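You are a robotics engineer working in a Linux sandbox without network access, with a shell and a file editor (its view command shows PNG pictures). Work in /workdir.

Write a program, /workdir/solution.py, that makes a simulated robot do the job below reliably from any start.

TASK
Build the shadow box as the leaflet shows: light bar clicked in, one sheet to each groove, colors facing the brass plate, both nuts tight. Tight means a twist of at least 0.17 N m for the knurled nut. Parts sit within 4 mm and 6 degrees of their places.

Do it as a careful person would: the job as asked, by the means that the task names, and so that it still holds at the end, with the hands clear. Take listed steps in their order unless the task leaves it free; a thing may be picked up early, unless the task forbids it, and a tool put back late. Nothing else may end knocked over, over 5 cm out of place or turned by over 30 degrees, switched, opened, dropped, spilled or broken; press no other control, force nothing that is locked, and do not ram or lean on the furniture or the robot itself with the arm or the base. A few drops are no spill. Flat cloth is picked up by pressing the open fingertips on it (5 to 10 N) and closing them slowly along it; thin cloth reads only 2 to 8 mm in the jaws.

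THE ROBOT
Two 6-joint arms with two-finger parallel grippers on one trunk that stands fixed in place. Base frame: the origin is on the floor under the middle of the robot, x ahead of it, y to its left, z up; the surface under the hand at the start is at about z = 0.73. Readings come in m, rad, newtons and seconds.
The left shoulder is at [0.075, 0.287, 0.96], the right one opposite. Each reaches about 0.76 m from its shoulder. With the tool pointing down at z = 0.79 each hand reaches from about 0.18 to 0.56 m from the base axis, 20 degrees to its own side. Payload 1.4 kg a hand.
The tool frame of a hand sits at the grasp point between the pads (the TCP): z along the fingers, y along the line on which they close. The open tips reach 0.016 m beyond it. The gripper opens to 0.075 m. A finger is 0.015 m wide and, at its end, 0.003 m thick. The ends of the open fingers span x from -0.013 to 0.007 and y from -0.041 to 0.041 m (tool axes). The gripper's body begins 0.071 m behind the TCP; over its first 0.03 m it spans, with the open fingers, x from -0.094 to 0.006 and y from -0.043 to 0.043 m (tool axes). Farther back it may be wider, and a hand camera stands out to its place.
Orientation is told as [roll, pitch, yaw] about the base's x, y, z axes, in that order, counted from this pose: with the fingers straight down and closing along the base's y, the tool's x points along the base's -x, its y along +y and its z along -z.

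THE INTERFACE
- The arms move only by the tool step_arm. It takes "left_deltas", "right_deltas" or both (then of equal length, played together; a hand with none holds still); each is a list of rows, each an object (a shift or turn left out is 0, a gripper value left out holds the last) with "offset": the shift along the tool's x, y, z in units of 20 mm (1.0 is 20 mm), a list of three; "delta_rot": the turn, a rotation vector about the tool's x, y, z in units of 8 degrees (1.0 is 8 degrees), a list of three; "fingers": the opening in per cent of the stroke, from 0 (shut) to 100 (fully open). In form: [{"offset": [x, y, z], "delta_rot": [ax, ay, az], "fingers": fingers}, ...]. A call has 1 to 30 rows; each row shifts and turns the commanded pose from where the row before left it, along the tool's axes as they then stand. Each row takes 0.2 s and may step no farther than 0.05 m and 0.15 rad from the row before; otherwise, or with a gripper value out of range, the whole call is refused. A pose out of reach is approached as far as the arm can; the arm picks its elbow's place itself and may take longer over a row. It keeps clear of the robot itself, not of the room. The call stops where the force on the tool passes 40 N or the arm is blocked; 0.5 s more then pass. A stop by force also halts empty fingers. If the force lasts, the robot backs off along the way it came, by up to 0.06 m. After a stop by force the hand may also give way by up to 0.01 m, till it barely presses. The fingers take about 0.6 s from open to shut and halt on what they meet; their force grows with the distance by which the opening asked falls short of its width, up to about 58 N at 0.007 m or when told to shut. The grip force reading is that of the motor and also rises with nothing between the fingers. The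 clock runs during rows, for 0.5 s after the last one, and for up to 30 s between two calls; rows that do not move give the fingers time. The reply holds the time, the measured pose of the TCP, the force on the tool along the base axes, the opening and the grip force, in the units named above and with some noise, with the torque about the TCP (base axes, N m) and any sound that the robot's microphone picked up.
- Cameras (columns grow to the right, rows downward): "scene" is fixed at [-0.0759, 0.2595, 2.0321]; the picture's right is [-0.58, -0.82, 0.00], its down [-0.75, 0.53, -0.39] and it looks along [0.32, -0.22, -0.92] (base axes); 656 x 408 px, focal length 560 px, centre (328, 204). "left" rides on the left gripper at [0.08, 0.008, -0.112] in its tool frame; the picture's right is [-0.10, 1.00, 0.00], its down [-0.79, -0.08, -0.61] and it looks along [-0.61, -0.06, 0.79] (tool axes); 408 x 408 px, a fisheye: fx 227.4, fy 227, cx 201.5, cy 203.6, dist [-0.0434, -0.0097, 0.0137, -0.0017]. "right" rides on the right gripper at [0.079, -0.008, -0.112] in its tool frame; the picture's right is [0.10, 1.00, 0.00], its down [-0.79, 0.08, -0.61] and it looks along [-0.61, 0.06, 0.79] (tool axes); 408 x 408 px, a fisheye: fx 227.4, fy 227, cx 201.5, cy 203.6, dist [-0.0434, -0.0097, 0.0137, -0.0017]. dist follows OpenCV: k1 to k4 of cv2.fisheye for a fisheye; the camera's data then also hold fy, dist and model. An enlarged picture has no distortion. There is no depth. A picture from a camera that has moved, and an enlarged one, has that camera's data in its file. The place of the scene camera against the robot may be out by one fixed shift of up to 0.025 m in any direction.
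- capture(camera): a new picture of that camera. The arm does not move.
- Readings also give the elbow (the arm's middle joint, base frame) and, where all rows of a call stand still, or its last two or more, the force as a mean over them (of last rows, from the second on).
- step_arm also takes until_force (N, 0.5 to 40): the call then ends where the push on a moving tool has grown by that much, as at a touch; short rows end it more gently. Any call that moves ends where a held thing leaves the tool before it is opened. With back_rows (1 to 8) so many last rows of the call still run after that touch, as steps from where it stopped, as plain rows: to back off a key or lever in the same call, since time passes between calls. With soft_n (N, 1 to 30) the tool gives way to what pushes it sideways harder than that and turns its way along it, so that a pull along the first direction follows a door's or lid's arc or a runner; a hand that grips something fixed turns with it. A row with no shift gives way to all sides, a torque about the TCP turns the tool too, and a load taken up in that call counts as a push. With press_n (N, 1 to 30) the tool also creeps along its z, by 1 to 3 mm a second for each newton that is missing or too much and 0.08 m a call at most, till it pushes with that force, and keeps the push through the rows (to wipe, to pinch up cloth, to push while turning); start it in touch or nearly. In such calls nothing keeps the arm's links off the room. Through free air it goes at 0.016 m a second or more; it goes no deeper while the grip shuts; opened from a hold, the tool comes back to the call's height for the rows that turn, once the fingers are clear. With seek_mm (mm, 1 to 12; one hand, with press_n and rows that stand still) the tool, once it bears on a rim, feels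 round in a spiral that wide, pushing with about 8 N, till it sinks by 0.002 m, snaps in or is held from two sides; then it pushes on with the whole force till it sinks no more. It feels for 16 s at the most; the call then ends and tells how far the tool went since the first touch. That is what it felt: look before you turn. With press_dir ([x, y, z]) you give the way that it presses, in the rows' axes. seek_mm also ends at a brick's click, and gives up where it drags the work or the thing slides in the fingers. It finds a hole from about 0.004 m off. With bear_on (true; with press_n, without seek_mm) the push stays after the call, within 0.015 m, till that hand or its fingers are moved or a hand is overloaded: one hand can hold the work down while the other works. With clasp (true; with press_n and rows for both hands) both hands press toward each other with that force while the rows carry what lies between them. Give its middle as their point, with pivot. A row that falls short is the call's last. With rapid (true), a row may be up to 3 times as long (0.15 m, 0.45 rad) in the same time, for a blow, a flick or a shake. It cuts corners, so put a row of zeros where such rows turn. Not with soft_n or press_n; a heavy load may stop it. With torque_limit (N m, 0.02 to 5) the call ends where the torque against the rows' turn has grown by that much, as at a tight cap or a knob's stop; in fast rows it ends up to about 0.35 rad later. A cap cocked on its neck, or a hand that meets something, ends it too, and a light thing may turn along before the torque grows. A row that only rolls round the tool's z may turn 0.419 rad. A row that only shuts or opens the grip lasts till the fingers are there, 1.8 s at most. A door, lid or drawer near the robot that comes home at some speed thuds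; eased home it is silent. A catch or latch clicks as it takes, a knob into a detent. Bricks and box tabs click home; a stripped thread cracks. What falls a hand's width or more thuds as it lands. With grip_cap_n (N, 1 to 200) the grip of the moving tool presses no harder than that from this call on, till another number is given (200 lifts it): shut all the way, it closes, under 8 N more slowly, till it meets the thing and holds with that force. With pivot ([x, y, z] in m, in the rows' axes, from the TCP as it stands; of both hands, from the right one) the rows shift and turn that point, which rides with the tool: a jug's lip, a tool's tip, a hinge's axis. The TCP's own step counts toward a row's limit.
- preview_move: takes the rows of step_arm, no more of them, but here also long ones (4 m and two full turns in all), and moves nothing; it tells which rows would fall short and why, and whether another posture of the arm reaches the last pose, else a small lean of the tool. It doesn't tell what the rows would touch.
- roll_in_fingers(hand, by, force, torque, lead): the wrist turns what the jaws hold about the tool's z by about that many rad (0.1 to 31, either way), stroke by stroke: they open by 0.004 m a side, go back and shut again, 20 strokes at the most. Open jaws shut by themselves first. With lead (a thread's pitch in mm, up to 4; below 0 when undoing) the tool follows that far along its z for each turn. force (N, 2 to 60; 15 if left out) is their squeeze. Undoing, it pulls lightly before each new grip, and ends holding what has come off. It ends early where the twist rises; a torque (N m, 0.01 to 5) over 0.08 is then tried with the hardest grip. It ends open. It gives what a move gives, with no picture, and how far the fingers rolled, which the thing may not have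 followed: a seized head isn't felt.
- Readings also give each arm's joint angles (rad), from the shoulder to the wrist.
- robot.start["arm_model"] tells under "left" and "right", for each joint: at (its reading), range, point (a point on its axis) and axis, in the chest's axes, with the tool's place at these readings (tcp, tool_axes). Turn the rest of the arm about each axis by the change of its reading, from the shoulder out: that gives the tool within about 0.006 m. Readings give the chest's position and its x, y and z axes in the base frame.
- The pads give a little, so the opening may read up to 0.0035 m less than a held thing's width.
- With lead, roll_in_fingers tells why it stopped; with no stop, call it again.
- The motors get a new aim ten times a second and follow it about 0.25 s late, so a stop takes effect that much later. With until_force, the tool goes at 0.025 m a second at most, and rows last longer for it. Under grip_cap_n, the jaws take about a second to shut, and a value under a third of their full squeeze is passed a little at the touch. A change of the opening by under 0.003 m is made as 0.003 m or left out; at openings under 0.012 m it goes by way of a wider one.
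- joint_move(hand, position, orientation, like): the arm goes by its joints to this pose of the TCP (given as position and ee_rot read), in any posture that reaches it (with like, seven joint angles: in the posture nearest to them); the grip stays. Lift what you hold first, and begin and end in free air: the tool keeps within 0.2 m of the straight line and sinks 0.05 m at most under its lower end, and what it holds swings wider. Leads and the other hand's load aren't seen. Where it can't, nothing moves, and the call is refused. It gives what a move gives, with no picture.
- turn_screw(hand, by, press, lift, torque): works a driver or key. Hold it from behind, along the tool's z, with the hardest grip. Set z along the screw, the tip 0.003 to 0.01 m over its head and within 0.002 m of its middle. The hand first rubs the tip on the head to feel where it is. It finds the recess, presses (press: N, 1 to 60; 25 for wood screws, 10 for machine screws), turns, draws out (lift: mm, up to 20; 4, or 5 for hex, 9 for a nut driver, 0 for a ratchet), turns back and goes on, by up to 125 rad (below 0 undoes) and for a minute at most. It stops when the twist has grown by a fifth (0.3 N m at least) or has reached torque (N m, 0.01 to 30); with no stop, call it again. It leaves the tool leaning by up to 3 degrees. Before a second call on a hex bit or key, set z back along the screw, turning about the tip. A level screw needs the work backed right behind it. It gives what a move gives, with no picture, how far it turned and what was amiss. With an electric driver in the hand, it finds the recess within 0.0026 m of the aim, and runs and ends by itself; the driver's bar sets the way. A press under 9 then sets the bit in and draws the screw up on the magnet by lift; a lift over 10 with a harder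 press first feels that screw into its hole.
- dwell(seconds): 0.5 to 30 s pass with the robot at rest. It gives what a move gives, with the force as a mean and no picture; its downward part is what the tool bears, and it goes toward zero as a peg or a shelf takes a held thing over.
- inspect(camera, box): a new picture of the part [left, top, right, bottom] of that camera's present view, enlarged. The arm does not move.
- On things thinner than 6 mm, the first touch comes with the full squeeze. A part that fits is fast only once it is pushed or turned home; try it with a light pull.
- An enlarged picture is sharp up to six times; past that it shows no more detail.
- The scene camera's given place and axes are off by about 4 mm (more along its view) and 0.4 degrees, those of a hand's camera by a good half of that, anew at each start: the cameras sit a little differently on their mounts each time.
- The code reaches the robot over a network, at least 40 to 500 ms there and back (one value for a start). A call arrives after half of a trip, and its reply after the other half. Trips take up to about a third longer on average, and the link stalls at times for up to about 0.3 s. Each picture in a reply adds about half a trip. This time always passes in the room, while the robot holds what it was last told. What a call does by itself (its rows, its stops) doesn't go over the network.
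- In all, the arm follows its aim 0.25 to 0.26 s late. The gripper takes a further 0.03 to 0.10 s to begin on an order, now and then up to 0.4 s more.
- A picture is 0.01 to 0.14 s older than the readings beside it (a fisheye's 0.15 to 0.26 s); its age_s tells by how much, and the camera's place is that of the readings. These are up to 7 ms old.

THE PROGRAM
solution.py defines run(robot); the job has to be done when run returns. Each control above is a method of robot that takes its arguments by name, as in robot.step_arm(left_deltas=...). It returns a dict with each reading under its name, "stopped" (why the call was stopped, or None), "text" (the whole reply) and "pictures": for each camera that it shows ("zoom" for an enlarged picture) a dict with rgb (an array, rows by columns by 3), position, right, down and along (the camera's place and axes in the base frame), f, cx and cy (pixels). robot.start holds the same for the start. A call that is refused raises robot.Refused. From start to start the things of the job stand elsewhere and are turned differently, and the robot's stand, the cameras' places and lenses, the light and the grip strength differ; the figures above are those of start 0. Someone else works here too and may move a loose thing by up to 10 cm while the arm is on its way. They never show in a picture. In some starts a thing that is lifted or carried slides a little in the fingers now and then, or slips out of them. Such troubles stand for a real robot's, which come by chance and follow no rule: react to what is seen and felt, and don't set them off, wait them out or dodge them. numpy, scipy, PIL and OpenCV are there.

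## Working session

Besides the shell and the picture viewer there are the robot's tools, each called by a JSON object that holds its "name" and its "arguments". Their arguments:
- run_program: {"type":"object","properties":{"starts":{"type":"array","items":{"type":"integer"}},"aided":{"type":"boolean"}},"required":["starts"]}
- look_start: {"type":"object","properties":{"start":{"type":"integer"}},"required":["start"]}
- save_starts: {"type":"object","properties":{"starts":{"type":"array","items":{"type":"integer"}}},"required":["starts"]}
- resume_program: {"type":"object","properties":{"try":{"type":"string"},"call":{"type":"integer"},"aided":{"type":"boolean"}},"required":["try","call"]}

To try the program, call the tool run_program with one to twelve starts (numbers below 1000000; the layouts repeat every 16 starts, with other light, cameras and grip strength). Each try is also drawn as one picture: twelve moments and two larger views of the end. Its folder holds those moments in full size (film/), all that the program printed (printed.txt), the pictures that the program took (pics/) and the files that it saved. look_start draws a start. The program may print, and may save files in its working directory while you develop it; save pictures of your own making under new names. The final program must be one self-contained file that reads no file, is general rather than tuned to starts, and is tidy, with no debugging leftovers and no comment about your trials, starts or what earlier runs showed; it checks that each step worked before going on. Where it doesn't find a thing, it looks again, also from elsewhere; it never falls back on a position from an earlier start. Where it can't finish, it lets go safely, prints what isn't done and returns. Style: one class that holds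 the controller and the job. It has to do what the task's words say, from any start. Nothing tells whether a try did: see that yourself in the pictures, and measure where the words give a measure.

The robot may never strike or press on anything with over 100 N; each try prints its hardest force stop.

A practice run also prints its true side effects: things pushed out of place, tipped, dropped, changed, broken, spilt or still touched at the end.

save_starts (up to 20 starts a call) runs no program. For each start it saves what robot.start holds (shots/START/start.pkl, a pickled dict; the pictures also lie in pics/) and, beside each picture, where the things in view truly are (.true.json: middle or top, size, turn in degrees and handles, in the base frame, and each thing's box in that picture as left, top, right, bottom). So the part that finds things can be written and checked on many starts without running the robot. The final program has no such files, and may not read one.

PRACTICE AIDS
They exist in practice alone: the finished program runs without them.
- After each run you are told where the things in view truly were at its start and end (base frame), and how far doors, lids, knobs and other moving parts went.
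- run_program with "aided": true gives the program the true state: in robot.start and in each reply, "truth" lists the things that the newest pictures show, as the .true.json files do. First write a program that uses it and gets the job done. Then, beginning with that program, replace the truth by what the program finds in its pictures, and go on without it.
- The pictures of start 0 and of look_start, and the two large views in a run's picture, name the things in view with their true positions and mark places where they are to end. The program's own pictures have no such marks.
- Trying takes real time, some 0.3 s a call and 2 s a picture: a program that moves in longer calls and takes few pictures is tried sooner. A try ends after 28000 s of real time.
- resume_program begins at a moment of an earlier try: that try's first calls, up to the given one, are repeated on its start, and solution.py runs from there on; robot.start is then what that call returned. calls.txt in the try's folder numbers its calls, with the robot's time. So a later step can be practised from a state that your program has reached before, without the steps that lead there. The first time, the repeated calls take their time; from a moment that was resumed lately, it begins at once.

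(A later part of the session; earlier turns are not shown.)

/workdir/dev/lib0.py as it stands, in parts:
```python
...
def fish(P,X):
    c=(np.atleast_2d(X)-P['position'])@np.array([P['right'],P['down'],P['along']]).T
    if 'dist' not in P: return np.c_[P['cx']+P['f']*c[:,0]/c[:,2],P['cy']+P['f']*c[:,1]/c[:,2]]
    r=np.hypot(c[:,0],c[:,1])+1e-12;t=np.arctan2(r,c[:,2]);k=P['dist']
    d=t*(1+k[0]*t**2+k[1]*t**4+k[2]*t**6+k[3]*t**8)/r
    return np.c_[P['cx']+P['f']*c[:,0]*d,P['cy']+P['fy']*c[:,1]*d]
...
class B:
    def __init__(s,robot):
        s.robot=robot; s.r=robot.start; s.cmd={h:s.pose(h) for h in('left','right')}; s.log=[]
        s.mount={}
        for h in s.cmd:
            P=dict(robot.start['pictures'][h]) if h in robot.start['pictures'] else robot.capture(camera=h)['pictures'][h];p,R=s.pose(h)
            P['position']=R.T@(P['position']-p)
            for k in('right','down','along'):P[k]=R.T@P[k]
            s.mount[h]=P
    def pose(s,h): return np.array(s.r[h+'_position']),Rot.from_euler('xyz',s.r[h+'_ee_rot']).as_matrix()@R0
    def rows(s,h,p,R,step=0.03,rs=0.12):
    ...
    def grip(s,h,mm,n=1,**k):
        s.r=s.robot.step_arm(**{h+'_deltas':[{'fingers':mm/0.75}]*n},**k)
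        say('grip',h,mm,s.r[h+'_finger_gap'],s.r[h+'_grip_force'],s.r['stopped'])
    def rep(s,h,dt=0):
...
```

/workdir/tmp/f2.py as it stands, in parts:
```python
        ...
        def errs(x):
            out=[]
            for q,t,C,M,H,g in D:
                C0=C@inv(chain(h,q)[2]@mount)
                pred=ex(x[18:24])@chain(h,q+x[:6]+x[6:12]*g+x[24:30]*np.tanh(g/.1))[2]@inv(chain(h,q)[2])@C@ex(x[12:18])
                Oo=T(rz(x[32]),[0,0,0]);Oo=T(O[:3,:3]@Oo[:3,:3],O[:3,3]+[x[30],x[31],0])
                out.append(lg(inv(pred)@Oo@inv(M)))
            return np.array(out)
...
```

```bash
cd /workdir; mkdir -p src; cat > src/a_math.py <<'E'
"""Builds the shadow box with two arms and their hand cameras.

The arms' readings are several degrees off, so the program keeps a model of the scene: the
shape of every part, where it stands and how each arm errs. A Kalman filter fits that model
to the edges in each picture, and every move is aimed through it.
"""
from itertools import product
from types import SimpleNamespace

import cv2
import numpy as np
from scipy.spatial import ConvexHull
from scipy.spatial.transform import Rotation

MM = 0.001
DEG = np.pi / 180
X, Y, Z = np.eye(3)


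# ---------------------------------------------------------------- rigid motions

def turn(vector):
    return cv2.Rodrigues(np.asarray(vector, float))[0]


def frame(position=(0, 0, 0), rotation=None):
    pose = np.eye(4)
    pose[:3, 3] = position
    if rotation is not None:
        pose[:3, :3] = rotation
    return pose


def spot(x=0.0, y=0.0, z=0.0, yaw=0.0):
    return frame((x, y, z), turn(Z * yaw))


def spin(vector):
    return frame(rotation=turn(vector))


def inverse(pose):
    return frame(-pose[:3, :3].T @ pose[:3, 3], pose[:3, :3].T)


def carry(pose, points):
    return np.asarray(points) @ pose[:3, :3].T + pose[:3, 3]


def nudge(twist):
    return frame(twist[:3], turn(twist[3:]))


def twist_of(pose):
    return np.r_[pose[:3, 3], Rotation.from_matrix(pose[:3, :3]).as_rotvec()]


def adjoint(pose):
    """Maps a small motion in a frame's own axes to the same motion about the base origin."""
    rotation, matrix = pose[:3, :3], np.zeros((6, 6))
    matrix[:3, :3] = matrix[3:, 3:] = rotation
    matrix[:3, 3:] = np.cross(pose[:3, 3], rotation.T).T
    return matrix


def between(first, second, share):
    step = twist_of(inverse(first) @ second)
    return first @ nudge(step * share)


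def lifted(pose, height):
    return spot(z=height) @ pose


def heading(pose):
    return np.arctan2(pose[1, 0], pose[0, 0])


def wrap(angle):
    return (angle + np.pi) % (2 * np.pi) - np.pi


def unit(vectors):
    return vectors / (np.linalg.norm(vectors, axis=-1, keepdims=True) + 1e-12)


# ---------------------------------------------------------------- the arms

HANDS = {"left": 1, "right": -1}
DOWN = np.diag([-1.0, 1.0, -1.0])
SHOULDER = np.array([0.06, 0.3, 0.96])
SHOULDER_OUT, UPPER_ARM, WRIST = 0.02, 0.264, 0.074
FOREARM, ELBOW_BEND = np.hypot(0.245, 0.06), np.arctan2(0.06, 0.245)
TCP_FROM_WRIST = np.array([0.044, 0.0, 0.1663])
JOINT_LOW = np.array([-2.583, -1.536, ELBOW_BEND + 0.15, -1.536, 0.035, -2.059])
JOINT_HIGH = np.array([3.019, 2.059, 3.054, 1.536, 3.107, 2.059])
LINK_MASS = np.array([1.2, 1.0, 0.4, 0.4, 0.7])


def pointing(yaw=0.0, tilt=0.0, lean=0.0):
    """Tool axes: fingers down, tilted away from the camera's side, leant, then turned."""
    return turn(Z * yaw) @ turn(X * lean) @ turn(-Y * tilt) @ DOWN


def shoulder(hand):
    return SHOULDER * [1, HANDS[hand], 1]


def chain(hand, joints):
    """A point on each joint's axis, the axes, and the tool's pose."""
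    side = HANDS[hand]
    base = turn(-Z * side * joints[0])
    out, across = base[:, 0], base[:, 1]
    fore = joints[1] + joints[2] - ELBOW_BEND
    wrist = base @ turn(Y * (joints[1:4].sum() - np.pi))
    tool = wrist @ turn(X * side * (joints[4] - np.pi / 2)) @ turn(Z * side * joints[5]) @ DOWN
    links = [shoulder(hand), SHOULDER_OUT * out,
             UPPER_ARM * (np.sin(joints[1]) * out + np.cos(joints[1]) * Z),
             FOREARM * (np.sin(fore) * out + np.cos(fore) * Z), -WRIST * wrist[:, 2], np.zeros(3)]
    points = np.cumsum(links, axis=0)
    axes = np.array([-side * Z, across, across, across, side * wrist[:, 0], -side * tool[:, 2]])
    return points, axes, frame(points[5] + tool @ TCP_FROM_WRIST, tool)


def solve(hand, pose):
    """Joint angles for a tool pose; past full stretch the elbow's angle tells by how much."""
    side = HANDS[hand]
    centre = carry(pose, -TCP_FROM_WRIST) - shoulder(hand)
    azimuth = np.arctan2(centre[1], centre[0])
    m = turn(-Z * azimuth) @ pose[:3, :3] @ DOWN
    pitch, swing = np.arctan2(m[0, 2], m[2, 2]), -np.arcsin(np.clip(m[1, 2], -1, 1))
    out = np.hypot(centre[0], centre[1]) - SHOULDER_OUT + WRIST * np.sin(pitch)
    up = centre[2] + WRIST * np.cos(pitch)
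    cosine = (out ** 2 + up ** 2 - UPPER_ARM ** 2 - FOREARM ** 2) / (2 * UPPER_ARM * FOREARM)
    elbow = np.arccos(max(cosine, -1)) if cosine <= 1 else 1 - cosine
    lift = np.arctan2(out, up) - np.arctan2(FOREARM * np.sin(elbow),
                                            UPPER_ARM + FOREARM * np.cos(elbow))
    elbow += ELBOW_BEND
    return np.array([-side * azimuth, lift, elbow, pitch + np.pi - lift - elbow,
                     side * swing + np.pi / 2, side * np.arctan2(m[1, 0], m[1, 1])])


def joint_room(hand, pose):
    """Angle left to the nearest joint limit; below zero the pose is out of reach."""
    joints = solve(hand, pose)
    room = np.minimum(joints - JOINT_LOW, JOINT_HIGH - joints)
    room[2] /= 2
    return room.min()


def gravity_torques(points, axes, tool):
    centres = np.array([(points[1] + points[2]) / 2, (points[2] + points[3]) / 2, points[4],
                        points[4], carry(tool, [-0.04, 0, -0.1])])
    masses = 9.8 * LINK_MASS * (np.arange(1, 6) >= np.arange(6)[:, None])
    moments = masses @ centres - masses.sum(1)[:, None] * points
    return axes[:, 1] * moments[:, 0] - axes[:, 0] * moments[:, 1]

E
cat > src/b_shapes.py <<'E'

# ---------------------------------------------------------------- shapes (millimetres)

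D = dict(plL=112, plW=61.8, plH=26, mx0=71, mx1=85.5, my=50.2, md=12, bx=60.4, by0=30.4, by1=39.5, rx=99.1,
         rr=3, rH=167, rT=153,
         sT=7, sW=50, sH=132, gp=13, gw=2, gm=4, gl=10, gb=-1, g0=12,
         shW=76.5, shT=1, shH=112,
         bL=60, bW=4.3, bH=19, lp=14.5, lw=2.5,
         lL=112, lW=62, lH=10, hr=4, hx=99.1, kr=11, k0=24, k1=36, ks=6,
         nr=11.5, nH=14, nh=3,
         tX=130, tY=160, tH=25, tw=4, tc=12, rkL=45, rk0=1.5, rk1=9, rkH=14, srL=30, sr0=7.5, sr1=15, srH=14)


def solid(points, tone=0, edges=True):
    """A convex piece. Its tone tells if its outline is darker (-1) than what lies behind."""
    hull = ConvexHull(np.array(points, float) * MM, qhull_options="Qt")
    piece = SimpleNamespace(planes=[np.unique(hull.equations.round(7), axis=0)], edges=[],
                            corners=[hull.points[hull.vertices]])
    for face, other in enumerate(hull.neighbors if edges else []):
        for k in np.flatnonzero(other > face):
            first, second = hull.equations[face, :3], hull.equations[other[k], :3]
            if first @ second < 0.9999:
                ends = hull.points[np.delete(hull.simplices[face], k)]
                piece.edges.append([*ends.ravel(), *first, *second, first @ second > 0.9, tone])
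    return piece


def block(xs, ys, zs, **kind):
    return solid(list(product(xs, ys, zs)), **kind)


def ring(x, y, z, radius, count=24):
    angles = np.arange(count) * 2 * np.pi / count
    return [(x + radius * np.cos(a), y + radius * np.sin(a), z) for a in angles]


def rod(x, y, radius, low, high, count=24, **kind):
    return solid(ring(x, y, low, radius, count) + ring(x, y, high, radius, count), **kind)


def lines(points, normal, closed=True):
    """Edges that lie in a face: the rim of a slot, the border of a print."""
    points = np.array(points, float) * MM
    pairs = list(zip(points, np.roll(points, -1, axis=0)))[:None if closed else -1]
    return SimpleNamespace(planes=[], corners=[],
                           edges=[[*a, *b, *normal, *normal, False, 0] for a, b in pairs])


def rectangle(xs, ys, z):
    return lines([(xs[0], ys[0], z), (xs[1], ys[0], z), (xs[1], ys[1], z), (xs[0], ys[1], z)], Z)


def shape(*pieces):
    return SimpleNamespace(planes=[p for piece in pieces for p in piece.planes],
                           corners=[c for piece in pieces for c in piece.corners],
                           edges=np.array([e for piece in pieces for e in piece.edges], float))


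def both(size):
    return -size, size


def plinth_shape():
    d = SimpleNamespace(**D)
    pieces = [block(both(d.plL), both(d.plW), (0, d.plH), tone=-1),
              rectangle(both(d.bx), (d.by0, d.by1), d.plH)]
    for s in (-1, 1):
        pieces += [rectangle((s * d.mx0, s * d.mx1), both(d.my), d.plH),
                   rod(s * d.rx, 0, d.rr, d.plH - 1, d.rH, 16)]
    return shape(*pieces)


def side_shape():
    d = SimpleNamespace(**D)
    T, W, H = d.sT, d.sW, d.sH
    pieces = [block(both(T), both(W), (0, H), tone=-1)]
    pieces[0].edges = [e for e in pieces[0].edges if min(e[0], e[3]) < 0 or min(e[2], e[5]) < MM]
    teeth = [(T, -W, H)]
    for k in range(-3, 4):
        y = k * d.gp
        teeth += [(T, y - d.gm, H), (d.gb, y - d.gm, H), (d.gb, y + d.gm, H), (T, y + d.gm, H)]
        pieces.append(lines([(T, y - d.gm, H), (T, y - d.gw, H - d.gl), (T, y - d.gw, d.g0),
                             (T, y + d.gw, d.g0), (T, y + d.gw, H - d.gl), (T, y + d.gm, H)],
                            X, closed=False))
    return shape(*pieces, lines(teeth + [(T, W, H)], Z, closed=False))


def sheet_shape():
    d = SimpleNamespace(**D)
    return shape(block(both(d.shW), both(d.shT), (0, d.shH)))


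def bar_shape():
    d = SimpleNamespace(**D)
    lamps = [rectangle((x - d.lw, x + d.lw), both(d.lw), d.bH) for x in (np.arange(8) - 3.5) * d.lp]
    return shape(block(both(d.bL), both(d.bW), (0, d.bH)), *lamps)


def lid_shape():
    d = SimpleNamespace(**D)
    holes = [lines(ring(x, 0, d.lH, d.hr, 12), Z) for x in both(d.hx)]
    return shape(block(both(d.lL), both(d.lW), (0, d.lH), tone=-1), rod(0, 0, d.kr, d.k0, d.k1), *holes)


def nut_shape():
    d = SimpleNamespace(**D)
    return shape(rod(0, 0, d.nr, 0, d.nH), lines(ring(0, 0, d.nH, d.nh, 12), Z))


def tray_shape(sheet_racks, side_racks=()):
    d = SimpleNamespace(**D)
    pieces = []
    for s in (-1, 1):
        for w in (0, d.tw):
            pieces += [lines([(s * (d.tX - w), y, d.tH) for y in both(d.tY - d.tc)], Z, closed=False),
                       lines([(x, s * (d.tY - w), d.tH) for x in both(d.tX - d.tc)], Z, closed=False)]
        pieces += [block((s * d.tX, s * (d.tX - d.tw)), both(d.tY), (0, d.tH), edges=False),
                   block(both(d.tX), (s * d.tY, s * (d.tY - d.tw)), (0, d.tH), edges=False)]
        for x, y in sheet_racks:
            pieces.append(block((x - d.rkL, x + d.rkL), (y + s * d.rk0, y + s * d.rk1), (5, 5 + d.rkH)))
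        for x, y in side_racks:
            pieces.append(block((x + s * d.sr0, x + s * d.sr1), (y - d.srL, y + d.srL), (5, 5 + d.srH)))
    return shape(*pieces)


def hand_shape(gap):
    """Fingers, body and camera in the tool frame, a little oversize."""
    half = gap / MM / 2
    pieces = [block((-96, 10), both(48), (-100, -69), edges=False),
              rod(-44, 0, 32, -190, -100, 8, edges=False)]
    for s in (-1, 1):
        sections = [(17.5, -9, 6, 3.5), (-4, -22, 8.5, 9), (-71, -96, 8.5, 34)]
        for pair in zip(sections, sections[1:]):
            pieces.append(solid([(x, s * (half + y), z) for z, back, front, thick in pair
                                 for x in (back, front) for y in (-0.5, thick)], edges=False))
    return shape(*pieces)


PAPER_RACKS = [(-38, y) for y in (-124, -62, 0, 62, 124)]
SIDE_RACKS = [(95, -75), (95, 75)]
WOOD_RACKS = [(0, 78), (0, 128)]
TABLE = 0.73
TRAY_FLOOR = 5 * MM

E
cat > src/c_vision.py <<'E'

# ---------------------------------------------------------------- pictures

def project(picture, points):
    """Pixels of points given in the camera's frame."""
    if "dist" in picture:
        radius = np.hypot(points[..., 0], points[..., 1]) + 1e-12
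        angle = np.arctan2(radius, points[..., 2])
        scale = angle * np.polyval([*picture["dist"][::-1], 1], angle ** 2) / radius
    else:
        scale = 1 / np.maximum(points[..., 2], 1e-6)
    focal = picture["f"], picture.get("fy", picture["f"])
    return points[..., :2] * scale[..., None] * focal + (picture["cx"], picture["cy"])


def in_picture(picture, pixels, border=3):
    size = np.array(picture["rgb"].shape[1::-1])
    inside = ((pixels > border) & (pixels < size - border)).all(-1)
    if "dist" in picture:
        inside &= np.linalg.norm(pixels - size / 2, axis=-1) < 0.53 * size[0]
    return inside


def pick(image, pixels):
    grid = (pixels - 0.5).astype(np.float32)
    return cv2.remap(image, grid[..., 0], grid[..., 1], cv2.INTER_LINEAR,
                     borderMode=cv2.BORDER_REPLICATE)


def screened(points, eye, planes):
    """Which points a convex piece hides from the eye."""
    start = points @ planes[:, :3].T + planes[:, 3] + 0.25 * MM
    slope = planes[:, :3] @ eye + planes[:, 3] + 0.25 * MM - start
    share = -start / np.where(abs(slope) < 1e-12, 1e-12, slope)
    enters = np.where(slope < 0, share, 0).max(1, initial=0)
    leaves = np.where(slope >= 0, share, 1).min(1, initial=1)
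    return enters < leaves


def edge_profiles(picture, marks, reach):
    """Strength (0 to 1) and slope of colour steps across each mark, at half-pixel steps."""
    steps = np.arange(-2 * reach - 1, 2 * reach + 2) / 2
    across = marks.pixels[:, None] + steps[:, None] * marks.normals[:, None]
    along = marks.normals[:, None, ::-1] * (-1.5, 1.5)
    strips = [pick(picture["smooth"], across + k * along) for k in (-1, 0, 1)]
    strip = sum(strips) / 3
    change = strip[:, 2:] - strip[:, :-2]
    slope = np.linalg.norm(change, axis=2)
    askew = np.linalg.norm(strips[2] - strips[0], axis=2)[:, 1:-1] / 3
    contrast = (slope - askew - picture["grain"]) / (strip[:, 1:-1].mean(2) + 30)
    strength = np.clip(contrast / 0.07, 0, None)
    strength = strength / (1 + strength)
    strength[change.sum(2) * marks.tones[:, None] > 0] *= 0.3
    peak = np.zeros_like(slope, bool)
    peak[:, 1:-1] = (slope[:, 1:-1] >= slope[:, 2:]) & (slope[:, 1:-1] > slope[:, :-2])
    return strength * peak * in_picture(picture, across[:, 1:-1], 1), slope


def nearest_edges(strength, slope, spread):
    """Distance to the likeliest edge across each mark, and that edge's strength."""
    steps = (np.arange(strength.shape[1]) - strength.shape[1] // 2) / 2
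    best = (strength * np.exp(-0.5 * (steps / spread) ** 2)).argmax(1).clip(1, len(steps) - 2)
    rows = np.arange(len(best))
    before, middle, after = (slope[rows, best + k] for k in (-1, 0, 1))
    shift = (before - after) / np.minimum(2 * (before - 2 * middle + after), -1e-6)
    return steps[best] + shift.clip(-0.5, 0.5) / 2, strength[rows, best]


def likeliest_shift(strength, modes, rng):
    """Anneals a swarm over the uncertain directions; modes holds pixels per sigma."""
    sizes = np.sqrt((modes ** 2).mean(0))
    swarm = rng.normal(size=(1500, len(sizes))) * 1.3
    swarm[0] = 0
    middle, rows = strength.shape[1] // 2, np.arange(len(strength)) * strength.shape[1]
    blur = max(sizes[0] / 2.5, 1.2)
    while True:
        width = int(4 * blur) + 1
        field = strength.copy()
        for k in range(1, width):
            fade = np.exp(-0.5 * (k / 2 / blur) ** 2)
            np.maximum(field[:, k:], strength[:, :-k] * fade, out=field[:, k:])
            np.maximum(field[:, :-k], strength[:, k:] * fade, out=field[:, :-k])
        cells = (swarm @ modes.T * 2 + middle + 0.5).astype(int).clip(0, 2 * middle)
        scores = field.ravel()[cells + rows].mean(1) - 0.002 * (swarm ** 2).sum(1)
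        elite = swarm[np.argsort(-scores)[:100]]
        if blur < 0.8:
            return elite[0]
        swarm = np.repeat(elite, 12, axis=0)
        swarm += rng.normal(size=swarm.shape) * np.minimum(0.5 * blur / sizes, 0.6)
        swarm[:100] = elite
        blur /= 1.3

E
cat > src/d_filter.py <<'E'

# ---------------------------------------------------------------- the job

# An arm's errors: joint zeros, sag per N m, its base, its camera's mount, and what is left.
ZERO, SAG, BASE, MOUNT, REST = (slice(6 * k, 6 * k + 6) for k in range(5))
REST_SPREAD = np.repeat([0.7 * MM, 0.2 * DEG], 3)
ARM_SPREAD = np.r_[np.array([1, 1, 1, 2.5, 2.5, 2.5]) * DEG,
                   np.array([0.01, 0.1, 0.15, 0.6, 0.6, 0.01]) * DEG,
                   np.repeat([5 * MM, 0.6 * DEG], 3), np.repeat([2 * MM, 0.25 * DEG], 3), REST_SPREAD]


def spread(x=0.05, y=0.05, z=0.05, roll=0.02, pitch=0.02, yaw=0.02):
    """Standard deviations of a pose, from millimetres and degrees."""
    return np.array([x * MM, y * MM, z * MM, roll * DEG, pitch * DEG, yaw * DEG])


class ShadowBoxJob:
    def __init__(self, robot):
        self.robot = robot
        self.rng = np.random.default_rng(0)
        self.parts = {}
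        self.arms = {hand: SimpleNamespace(index=30 * k, errors=np.zeros(30), joints=None)
                     for k, hand in enumerate(HANDS)}
        self.covariance = np.diag(np.tile(ARM_SPREAD, 2) ** 2)
        self.note(robot.start)
        for hand, arm in self.arms.items():
            arm.lens = robot.start["pictures"].get(hand) or robot.capture(camera=hand)["pictures"][hand]
            arm.mount = inverse(arm.read) @ self.given_camera(arm.lens)
            arm.aim = arm.read

    # ------------------------------------------------------------ the model of the scene

    def note(self, reply):
        """Takes in the readings; the farther an arm has gone, the less its last sight holds."""
        self.reply = reply
        for hand, arm in self.arms.items():
            angles = Rotation.from_euler("xyz", reply[hand + "_ee_rot"]).as_matrix()
            arm.read = frame(reply[hand + "_position"], angles @ DOWN)
            arm.gap = reply[hand + "_finger_gap"]
            arm.force = np.array(reply[hand + "_force"])
            joints = solve(hand, arm.read)
            if arm.joints is not None:
                self.fade(arm, np.exp(-0.01 - np.linalg.norm(joints - arm.joints) / 0.8))
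            arm.joints = joints

    def fade(self, arm, kept):
        rest = np.arange(30)[REST] + arm.index
        arm.errors[REST] *= kept
        self.covariance[rest] *= kept
        self.covariance[:, rest] *= kept
        self.covariance[rest, rest] += REST_SPREAD ** 2 * (1 - kept ** 2)

    @staticmethod
    def given_camera(picture):
        axes = np.array([picture["right"], picture["down"], picture["along"]]).T
        return frame(picture["position"], Rotation.from_matrix(axes).as_matrix())

    def put(self, name, pose, doubt, parent=None, form=None):
        """Enters a part anew, at a pose in its parent's frame: a part, a hand or the room."""
        if name not in self.parts:
            self.parts[name] = SimpleNamespace(index=len(self.covariance), form=form)
            self.covariance = np.pad(self.covariance, (0, 6))
        part = self.parts[name]
        part.pose, part.parent = pose, parent
        own = np.arange(6) + part.index
        self.covariance[own] = self.covariance[:, own] = 0
        self.covariance[own, own] = doubt ** 2

    def loosen(self, name, doubt):
        own = np.arange(6) + self.parts[name].index
        self.covariance[own, own] += doubt ** 2

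    def true_tool(self, hand, joints):
        """Where the tool truly is at these readings, and how that follows from the errors."""
        arm, base = self.arms[hand], frame(shoulder(hand))
        torques = gravity_torques(*chain(hand, joints))
        points, axes, tool = chain(hand, joints + arm.errors[ZERO] + arm.errors[SAG] * torques)
        tool = base @ nudge(arm.errors[BASE]) @ inverse(base) @ tool @ nudge(arm.errors[REST])
        slopes = np.zeros((6, len(self.covariance)))
        own = slopes[:, arm.index:arm.index + 30]
        own[:, ZERO] = np.c_[np.cross(points, axes), axes].T
        own[:, SAG] = own[:, ZERO] * torques
        own[:, BASE], own[:, REST] = adjoint(base), adjoint(tool)
        return tool, slopes

    def locate(self, name):
        """Pose of a part or a tool in the room, with its slopes along the filter's state."""
        if name is None:
            return np.eye(4), np.zeros((6, len(self.covariance)))
        if name in self.arms:
            return self.true_tool(name, self.arms[name].joints)
        part = self.parts[name]
        pose, slopes = self.locate(part.parent)
        pose = pose @ part.pose
        slopes[:, part.index:part.index + 6] = adjoint(pose)
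        return pose, slopes

    def where(self, name):
        return self.locate(name)[0]

    def camera(self, hand):
        arm = self.arms[hand]
        pose, slopes = self.locate(hand)
        pose = pose @ arm.mount @ nudge(arm.errors[MOUNT])
        slopes[:, arm.index:arm.index + 30][:, MOUNT] = adjoint(pose)
        return pose, slopes

    def state(self):
        return ({hand: arm.errors.copy() for hand, arm in self.arms.items()},
                {name: part.pose for name, part in self.parts.items()})

    def set_state(self, state, change):
        for hand, arm in self.arms.items():
            arm.errors = state[0][hand] + change[arm.index:arm.index + 30]
        for name, part in self.parts.items():
            part.pose = state[1][name] @ nudge(change[part.index:part.index + 6])

    # ------------------------------------------------------------ seeing

    def photo(self, hand, points=None, margin=8):
        """A picture from a hand, enlarged about these points if any are given."""
        if points is None:
            picture = self.robot.capture(camera=hand)["pictures"][hand]
        else:
            lens = self.arms[hand].lens
            pixels = project(lens, carry(inverse(self.camera(hand)[0]), points))
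            size = np.array(lens["rgb"].shape[1::-1])
            pixels = pixels.clip(0.08 * size, 0.92 * size)
            middle = (pixels.min(0) + pixels.max(0)) / 2
            half = np.maximum(np.ptp(pixels, axis=0) / 2 + margin, 30)
            box = np.r_[middle - half, middle + half].clip(0.04 * size[0], 0.96 * size[0])
            picture = self.robot.inspect(camera=hand, box=[int(v) for v in box])["pictures"]["zoom"]
        return self.develop(hand, picture)

    def develop(self, hand, picture):
        smooth = cv2.GaussianBlur(picture["rgb"].astype(np.float32), (0, 0), 0.6)
        grain = np.median(np.linalg.norm(smooth[:, 1:] - smooth[:, :-1], axis=2))
        return dict(picture, hand=hand, smooth=smooth, grain=0.5 * grain + 0.3)

    def in_sight(self, points, eye):
        """Which points no part and no hand hides."""
        seen = np.ones(len(points), bool)
        forms = {name: part.form for name, part in self.parts.items()}
        forms.update({hand: hand_shape(round(arm.gap, 3)) for hand, arm in self.arms.items()})
        for name, form in forms.items():
            back = inverse(self.where(name))
            own, own_eye = carry(back, points), carry(back, eye)
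            for planes in form.planes:
                seen[seen] = ~screened(own[seen], own_eye, planes)
        return seen

    def marks_on(self, picture, names):
        """Points along the parts' edges that the picture should show."""
        camera = self.camera(picture["hand"])[0]
        found = []
        for number, name in enumerate(names):
            pose, edges = self.where(name), self.parts[name].form.edges
            to_camera = inverse(camera) @ pose
            rays = unit(inverse(to_camera)[:3, 3] - edges[:, :3])
            facing = np.c_[(edges[:, 6:9] * rays).sum(1), (edges[:, 9:12] * rays).sum(1)]
            outline = facing.prod(1) < 0
            shown = outline | (facing.min(1) > 0) & (edges[:, 12] == 0)
            ends = project(picture, carry(to_camera, edges[:, :6].reshape(-1, 2, 3)))
            lengths = np.linalg.norm(ends[:, 1] - ends[:, 0], axis=1)
            counts = np.round(np.minimum(lengths / 5, 150) + 0.15).astype(int) * shown
            which = np.repeat(np.arange(len(edges)), counts)
            share = (np.arange(len(which)) - (np.cumsum(counts) - counts)[which] + 0.5) / counts[which]
            edges, course = edges[which], edges[which, 3:6] - edges[which, :3]
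            own = edges[:, :3] + share[:, None] * course
            found.append(np.c_[carry(pose, own), own, unit(course), edges[:, 6:9] + edges[:, 9:12],
                               edges[:, 13] * outline[which], np.full(len(own), number), which, share])
        table = np.vstack(found)
        ahead = carry(inverse(camera), table[:, :3])
        table = table[in_picture(picture, project(picture, ahead)) & (ahead[:, 2] > 0.01)]
        table = table[self.in_sight(table[:, :3], camera[:3, 3])]
        return SimpleNamespace(own=table[:, 3:6], course=table[:, 6:9], outward=table[:, 9:12],
                               tone=table[:, 12], part=table[:, 13].astype(int), names=names,
                               edge=table[:, 14].astype(int), share=table[:, 15])

    def lay(self, picture, marks):
        """Lays the marks over the picture; slopes tells how the state shifts them crosswise."""
        camera, camera_slopes = self.camera(picture["hand"])
        count = len(marks.own)
        marks.pixels, marks.normals = np.zeros((2, count, 2))
        marks.tones, marks.scales = np.zeros((2, count))
        marks.slopes = np.zeros((count, len(self.covariance)))
        for number, name in enumerate(marks.names):
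            mine = marks.part == number
            pose, slopes = self.locate(name)
            points = carry(pose, marks.own[mine])
            pixels = project(picture, carry(inverse(camera), points))
            flow = np.stack([project(picture, carry(inverse(camera), points + 1e-5 * axis)) - pixels
                             for axis in np.eye(3)], axis=2) / 1e-5
            normals = unit(np.einsum("nij,nj->ni", flow, marks.course[mine] @ pose[:3, :3].T))
            normals = normals[:, ::-1] * (-1, 1)
            pull = np.einsum("ni,nij->nj", normals, flow)
            outward = (pull * (marks.outward[mine] @ pose[:3, :3].T)).sum(1)
            marks.pixels[mine], marks.normals[mine] = pixels, normals
            marks.tones[mine] = marks.tone[mine] * np.sign(outward)
            marks.scales[mine] = np.linalg.norm(pull, axis=1)
            marks.slopes[mine] = np.c_[pull, np.cross(points, pull)] @ (slopes - camera_slopes)

    def match(self, picture, names):
        """Fits the named parts to a picture and returns the fit, without taking it over."""
        start, change = self.state(), np.zeros(len(self.covariance))
        values, vectors = np.linalg.eigh(self.covariance)
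        root = vectors * np.sqrt(values.clip(0))
        fit = SimpleNamespace(start=start, change=change, covariance=self.covariance, quality=0.0,
                              count=0, surprise=0.0)
        marks = self.marks_on(picture, names)
        if len(marks.own) < 12:
            return fit
        self.lay(picture, marks)
        modes = marks.slopes @ root
        reach = int(min(3 * np.sqrt((modes ** 2).sum(1).max()) + 4, 90))
        _, sizes, ways = np.linalg.svd(modes, full_matrices=False)
        ways = ways[sizes > 0.5 * np.sqrt(len(modes))][:8]
        white = np.zeros(len(root))
        if len(ways):
            few = slice(None, None, len(modes) // 500 + 1)
            strength = edge_profiles(picture, marks, reach)[0]
            white = likeliest_shift(strength[few], modes[few] @ ways.T, self.rng) @ ways
        for number, slack in enumerate((3.0, 2.0, 1.5, 1.0, 1.0)):
            self.set_state(start, root @ white)
            if number in (0, 2):
                marks = self.marks_on(picture, names)
            if len(marks.own) < 12:
                self.set_state(start, change)
                return fit
            self.lay(picture, marks)
            noise = np.hypot(0.35, 0.12 * MM * marks.scales)
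            offsets, strength = nearest_edges(*edge_profiles(picture, marks, 7), 1.5 * slack * noise[:, None] / 0.5)
            modes, step = marks.slopes @ root, np.zeros(len(root))
            for _ in range(3):
                misses = (offsets - modes @ step) / (slack * noise)
                weights = strength / (1 + misses ** 2 / 2) ** 2 / (2.5 * noise) ** 2
                information = np.eye(len(root)) + modes.T @ (modes * weights[:, None])
                step = np.linalg.solve(information, modes.T @ (weights * offsets) - white)
            white = white + step
        misses = (offsets - modes @ step) / noise
        marks.hits = np.minimum(2 * strength, 1) * np.exp(-misses ** 2 / 4.5)
        marks.offsets, marks.strength = offsets - modes @ step, strength
        marks.targets = marks.pixels + offsets[:, None] * marks.normals
        fit.change, fit.covariance = root @ white, root @ np.linalg.solve(information, root.T)
        fit.quality, fit.count, fit.surprise = marks.hits.mean(), len(misses), np.linalg.norm(white)
        fit.marks = marks
        self.set_state(start, change)
        return fit

    def adopt(self, fit):
        self.set_state(fit.start, fit.change)
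        self.covariance = (fit.covariance + fit.covariance.T) / 2

    def see(self, picture, *names, least=0.4):
        """Updates the model from a picture if the named parts are found in it."""
        fit = self.match(picture, names)
        if fit.quality >= least:
            self.adopt(fit)
        return fit.quality >= least

    def outline(self, *names):
        return np.vstack([carry(self.where(name), corners) for name in names
                          for corners in self.parts[name].form.corners])

E
sed -i 's/^def hand_shape(gap):/@lru_cache(maxsize=None)\ndef hand_shape(gap):/' src/b_shapes.py; sed -i 's/^from itertools import product/from functools import lru_cache\nfrom itertools import product/' src/a_math.py
cat > dev/dbg.py <<'E'

np.set_printoptions(precision=2, suppress=True, linewidth=200)
def overlay(job, picture, fit=None, names=None, sc=2):
    im = cv2.resize(picture['rgb'][..., ::-1], None, fx=sc, fy=sc, interpolation=cv2.INTER_CUBIC)
    if fit is not None and hasattr(fit, 'marks'): m = fit.marks; hits = m.hits
    else:
        m = job.marks_on(picture, names); job.lay(picture, m); hits = np.ones(len(m.own))
    for p, h in zip(m.pixels, hits):
        cv2.circle(im, (int(p[0]*sc*16-8), int(p[1]*sc*16-8)), 7*sc, (0, 255, 0) if h > .4 else (0, 0, 255), -1, cv2.LINE_AA, 4)
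    return im
def sheet(ims, name, n=4):
    ims = list(ims); ims += [ims[0]*0]*(-len(ims) % n)
    cv2.imwrite(name, np.vstack([np.hstack(ims[i:i+n]) for i in range(0, len(ims), n)]))
def show(pose): 
    t = twist_of(pose); return '%s %s' % (np.round(t[:3]/MM, 1), np.round(t[3:]/DEG, 2))
def seed_truth(job, truth):
    T = {}
    for t in truth: T.setdefault(t['name'], []).append(t)
    P = lambda t: spot(*t['centre'][:2], t['foot_top_z'][0], t['yaw']*DEG)
    job.put('plinth', P(T['shadow box plinth'][0]), spread(.5, .5, yaw=.4), form=plinth_shape())
    job.put('paper tray', P(T['paper-cut tray'][0]), spread(1, 1, yaw=.4), form=tray_shape(PAPER_RACKS, SIDE_RACKS))
    job.put('wood tray', P(T['woodwork tray'][0]), spread(1, 1, yaw=.4), form=tray_shape(WOOD_RACKS))
    for k, t in enumerate(sorted(T['grooved side'], key=lambda t: t['centre'][0])): job.put('side%d' % k, P(t), spread(1, 1, .2, .2, .5, .5), form=side_shape())
    for k, t in enumerate(T['knurled nut']): job.put('nut%d' % k, P(t), spread(1, 1, .2), form=nut_shape())
    job.put('lid', P(T['shadow box lid'][0]), spread(1, 1, .2, yaw=.5), form=lid_shape())
    job.put('bar', P(T['light bar'][0]), spread(1, 1, .2, yaw=.5), form=bar_shape())
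    for n, t in T.items():
        if t[0]['size'][1] == .002: job.put(n.split()[0], P(t[0]), spread(1, 2, .3, 2, .1, .5), form=sheet_shape())
E
cat > tmp/t1.py <<'E'
import pickle,json,time
exec(''.join(open(f).read() for f in['src/a_math.py','src/b_shapes.py','src/c_vision.py','src/d_filter.py','dev/dbg.py']))
L=[l for l in pickle.load(open('runs/005_start14/log.pkl','rb')) if l['tag']=='plinth']
job=ShadowBoxJob(SimpleNamespace(start=pickle.load(open('shots/14/start.pkl','rb'))))
seed_truth(job,json.load(open('shots/14/pics/000_scene.true.json'))['things'])
ims=[]
for l in L:
    job.note(l['r']);h=l['cam'];p=job.develop(h,l['pic']);t=time.time()
    a=job.where(h);f=job.match(p,['plinth'])
    if f.quality>.4: job.adopt(f)
    print(h,'q %.2f n %d s %.1f'%(f.quality,f.count,f.surprise),show(inverse(a)@job.where(h)),'%.2fs'%(time.time()-t))
    ims.append(overlay(job,p,names=list(job.parts),sc=1))
for h,a in job.arms.items(): print(h,a.errors[:12]/DEG,show(nudge(a.errors[BASE])),show(nudge(a.errors[MOUNT])))
sheet(ims[::4],'tmp/m.png')
E
python3 tmp/t1.py
```

```text
right q 0.91 n 395 s 1.1 [ 6.  -0.7 -0. ] [0.1  2.03 2.54] 0.13s
right q 0.93 n 433 s 2.3 [-1.5  1.5  1.5] [-0.43 -0.31  0.08] 0.06s
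right q 0.91 n 486 s 1.2 [ 0.1  0.1 -0.2] [ 0.05 -0.36 -0.12] 0.07s
right q 0.90 n 437 s 1.4 [-0.5 -1.2 -0.2] [ 0.31 -0.06 -0.03] 0.06s
right q 0.90 n 489 s 1.5 [-0.9  0.4  0.8] [-0.16 -0.14 -0.09] 0.06s
right q 0.91 n 412 s 0.7 [-0.  -0.   0.4] [-0.09  0.12 -0.07] 0.05s
right q 0.86 n 485 s 1.5 [1.1 0.8 1.3] [-0.07  0.16 -0.16] 0.06s
right q 0.88 n 388 s 2.0 [-0.  1.  1.] [-0.19 -0.11 -0.1 ] 0.05s
right q 0.92 n 413 s 1.1 [-0.4  0.5  0.1] [-0.07  0.05 -0.14] 0.05s
right q 0.90 n 413 s 1.4 [ 0.4 -0.5 -1. ] [ 0.08 -0.02  0.07] 0.05s
right q 0.88 n 442 s 1.6 [-0.1  0.6  0.5] [-0.21 -0.06 -0.1 ] 0.06s
right q 0.95 n 419 s 0.5 [-0.1 -0.2 -0. ] [0.03 0.08 0.04] 0.05s
right q 0.92 n 403 s 1.0 [-0.   0.4  0.2] [-0.14 -0.01 -0.05] 0.05s
right q 0.86 n 452 s 1.2 [-0.   0.6  0.2] [-0.13 -0.05 -0.09] 0.05s
right q 0.89 n 416 s 1.6 [ 0.2 -0.5  0.3] [0.15 0.03 0.09] 0.05s
right q 0.91 n 475 s 0.7 [-0.1  0.3 -0.2] [ 0.02  0.01 -0.08] 0.06s
right q 0.89 n 365 s 1.3 [-0.3  0.1  0.2] [ 0.06 -0.08 -0.22] 0.05s
right q 0.92 n 386 s 1.0 [-0.  -0.1  0.2] [-0.04  0.06  0.15] 0.05s
right q 0.85 n 355 s 1.6 [0.3 0.5 0. ] [-0.06 -0.08 -0.27] 0.05s
right q 0.93 n 458 s 0.6 [0.1 0.1 0.2] [-0.06  0.02  0.09] 0.06s
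right q 0.91 n 475 s 1.2 [-0.5  0.1  0.4] [-0.03  0.   -0.06] 0.06s
right q 0.92 n 440 s 0.9 [-0.3 -0.1  0.1] [ 0.01 -0.08  0.11] 0.05s
left q 0.88 n 350 s 1.9 [ 7.3 -3.5  4.8] [ 0.12  3.5  -1.75] 0.10s
left q 0.93 n 459 s 1.1 [1.4 0.7 0.3] [-0.23 -0.17 -0.06] 0.07s
left q 0.91 n 281 s 1.2 [-0.7 -0.6  0.9] [ 0.15 -0.08  0.04] 0.05s
left q 0.93 n 401 s 1.1 [ 0.1  0.6 -0.5] [-0.13 -0.02  0.15] 0.05s
left q 0.92 n 437 s 2.0 [-0.7 -0.4 -0.7] [ 0.05 -0.66 -0.05] 0.06s
left q 0.89 n 452 s 0.6 [ 0.3  0.1 -0.1] [-0.    0.06  0.07] 0.06s
left q 0.88 n 337 s 1.5 [-1.1 -0.2  0.3] [ 0.03 -0.03  0.13] 0.05s
left q 0.92 n 442 s 2.2 [ 1.2 -0.2  0.6] [0.11 0.3  0.1 ] 0.06s
left q 0.90 n 336 s 0.6 [-0.4 -0.3  0.2] [ 0.01  0.05 -0.04] 0.05s
left q 0.92 n 442 s 1.0 [ 0.1  0.3 -0.2] [-0.12 -0.07 -0.03] 0.05s
left q 0.91 n 326 s 1.1 [-0.7 -0.4 -0.4] [-0.01  0.08  0.2 ] 0.05s
left q 0.76 n 368 s 1.0 [ 0.5 -0.7  0.1] [-0.16  0.03  0.01] 0.05s
left q 0.92 n 372 s 1.0 [-0.   0.1 -0.4] [-0.06  0.07  0.16] 0.05s
left q 0.87 n 335 s 1.4 [-0.   0.5 -0.5] [-0.03 -0.2  -0.01] 0.05s
left q 0.88 n 354 s 1.0 [-0.2 -0.4  0.4] [ 0.11  0.06 -0.03] 0.05s
left q 0.87 n 361 s 1.1 [ 0.3  0.3 -0.1] [-0.09  0.11 -0.12] 0.05s
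left q 0.92 n 306 s 0.9 [-0.3 -0.3  0.2] [ 0.05 -0.07  0.06] 0.05s
left q 0.85 n 209 s 2.9 [0.7 1.4 0.3] [-0.35  0.16 -0.07] 0.04s
left q 0.89 n 361 s 1.0 [ 0.2  0.1 -0.3] [ 0.04 -0.   -0.17] 0.05s
left q 0.92 n 464 s 1.7 [ 0.4 -0.1  0.4] [0.19 0.21 0.16] 0.06s
left q 0.88 n 351 s 1.9 [-0.5  0.3 -0.3] [-0.18 -0.19  0.29] 0.05s
left q 0.94 n 404 s 2.9 [ 1.   0.9 -0.5] [-0.04  0.2  -0.22] 0.05s
left [ 0.71 -0.26 -0.23  1.05  3.64  1.67 -0.    0.06  0.16  0.11  0.48  0.  ] [ 5.  -2.5 -2. ] [-0.09 -0.65 -0.26] [-1.3  0.   2.2] [-0.01 -0.06 -0.01]
right [ 0.37  0.26  0.48  0.91  1.12  2.21 -0.    0.04  0.06  0.31  0.81  0.  ] [ 7.4 -1.5 -1.5] [-0.31 -1.08  0.13] [ 0.5 -0.9 -0.8] [-0.16  0.03  0.05]
```

```bash
cd /workdir; ls; ls src dev tmp runs; wc -l src/* dev/*
```

```text
dev
pics
runs
shots
solution.py
src
start0
tmp
dev:
dbg.py
e1.py
e2.py
e3.py
e4.py
e5.py
fit0.py
kin.py
lib0.py

runs:
002_start14
003_start14
004_start14
005_start14
006_start14
007_start14
008_start14

src:
a_math.py
b_shapes.py
c_vision.py
d_filter.py

tmp:
f1.py
f2.py
k.py
m.png
mont.py
res1.pkl
scenes0.png
scenes1.png
t1.py
tab.py
  158 src/a_math.py
  145 src/b_shapes.py
   92 src/c_vision.py
  264 src/d_filter.py
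   28 dev/dbg.py
   29 dev/e1.py
   22 dev/e2.py
   58 dev/e3.py
   36 dev/e4.py
   22 dev/e5.py
  111 dev/fit0.py
   13 dev/kin.py
   90 dev/lib0.py
 1068 total
```

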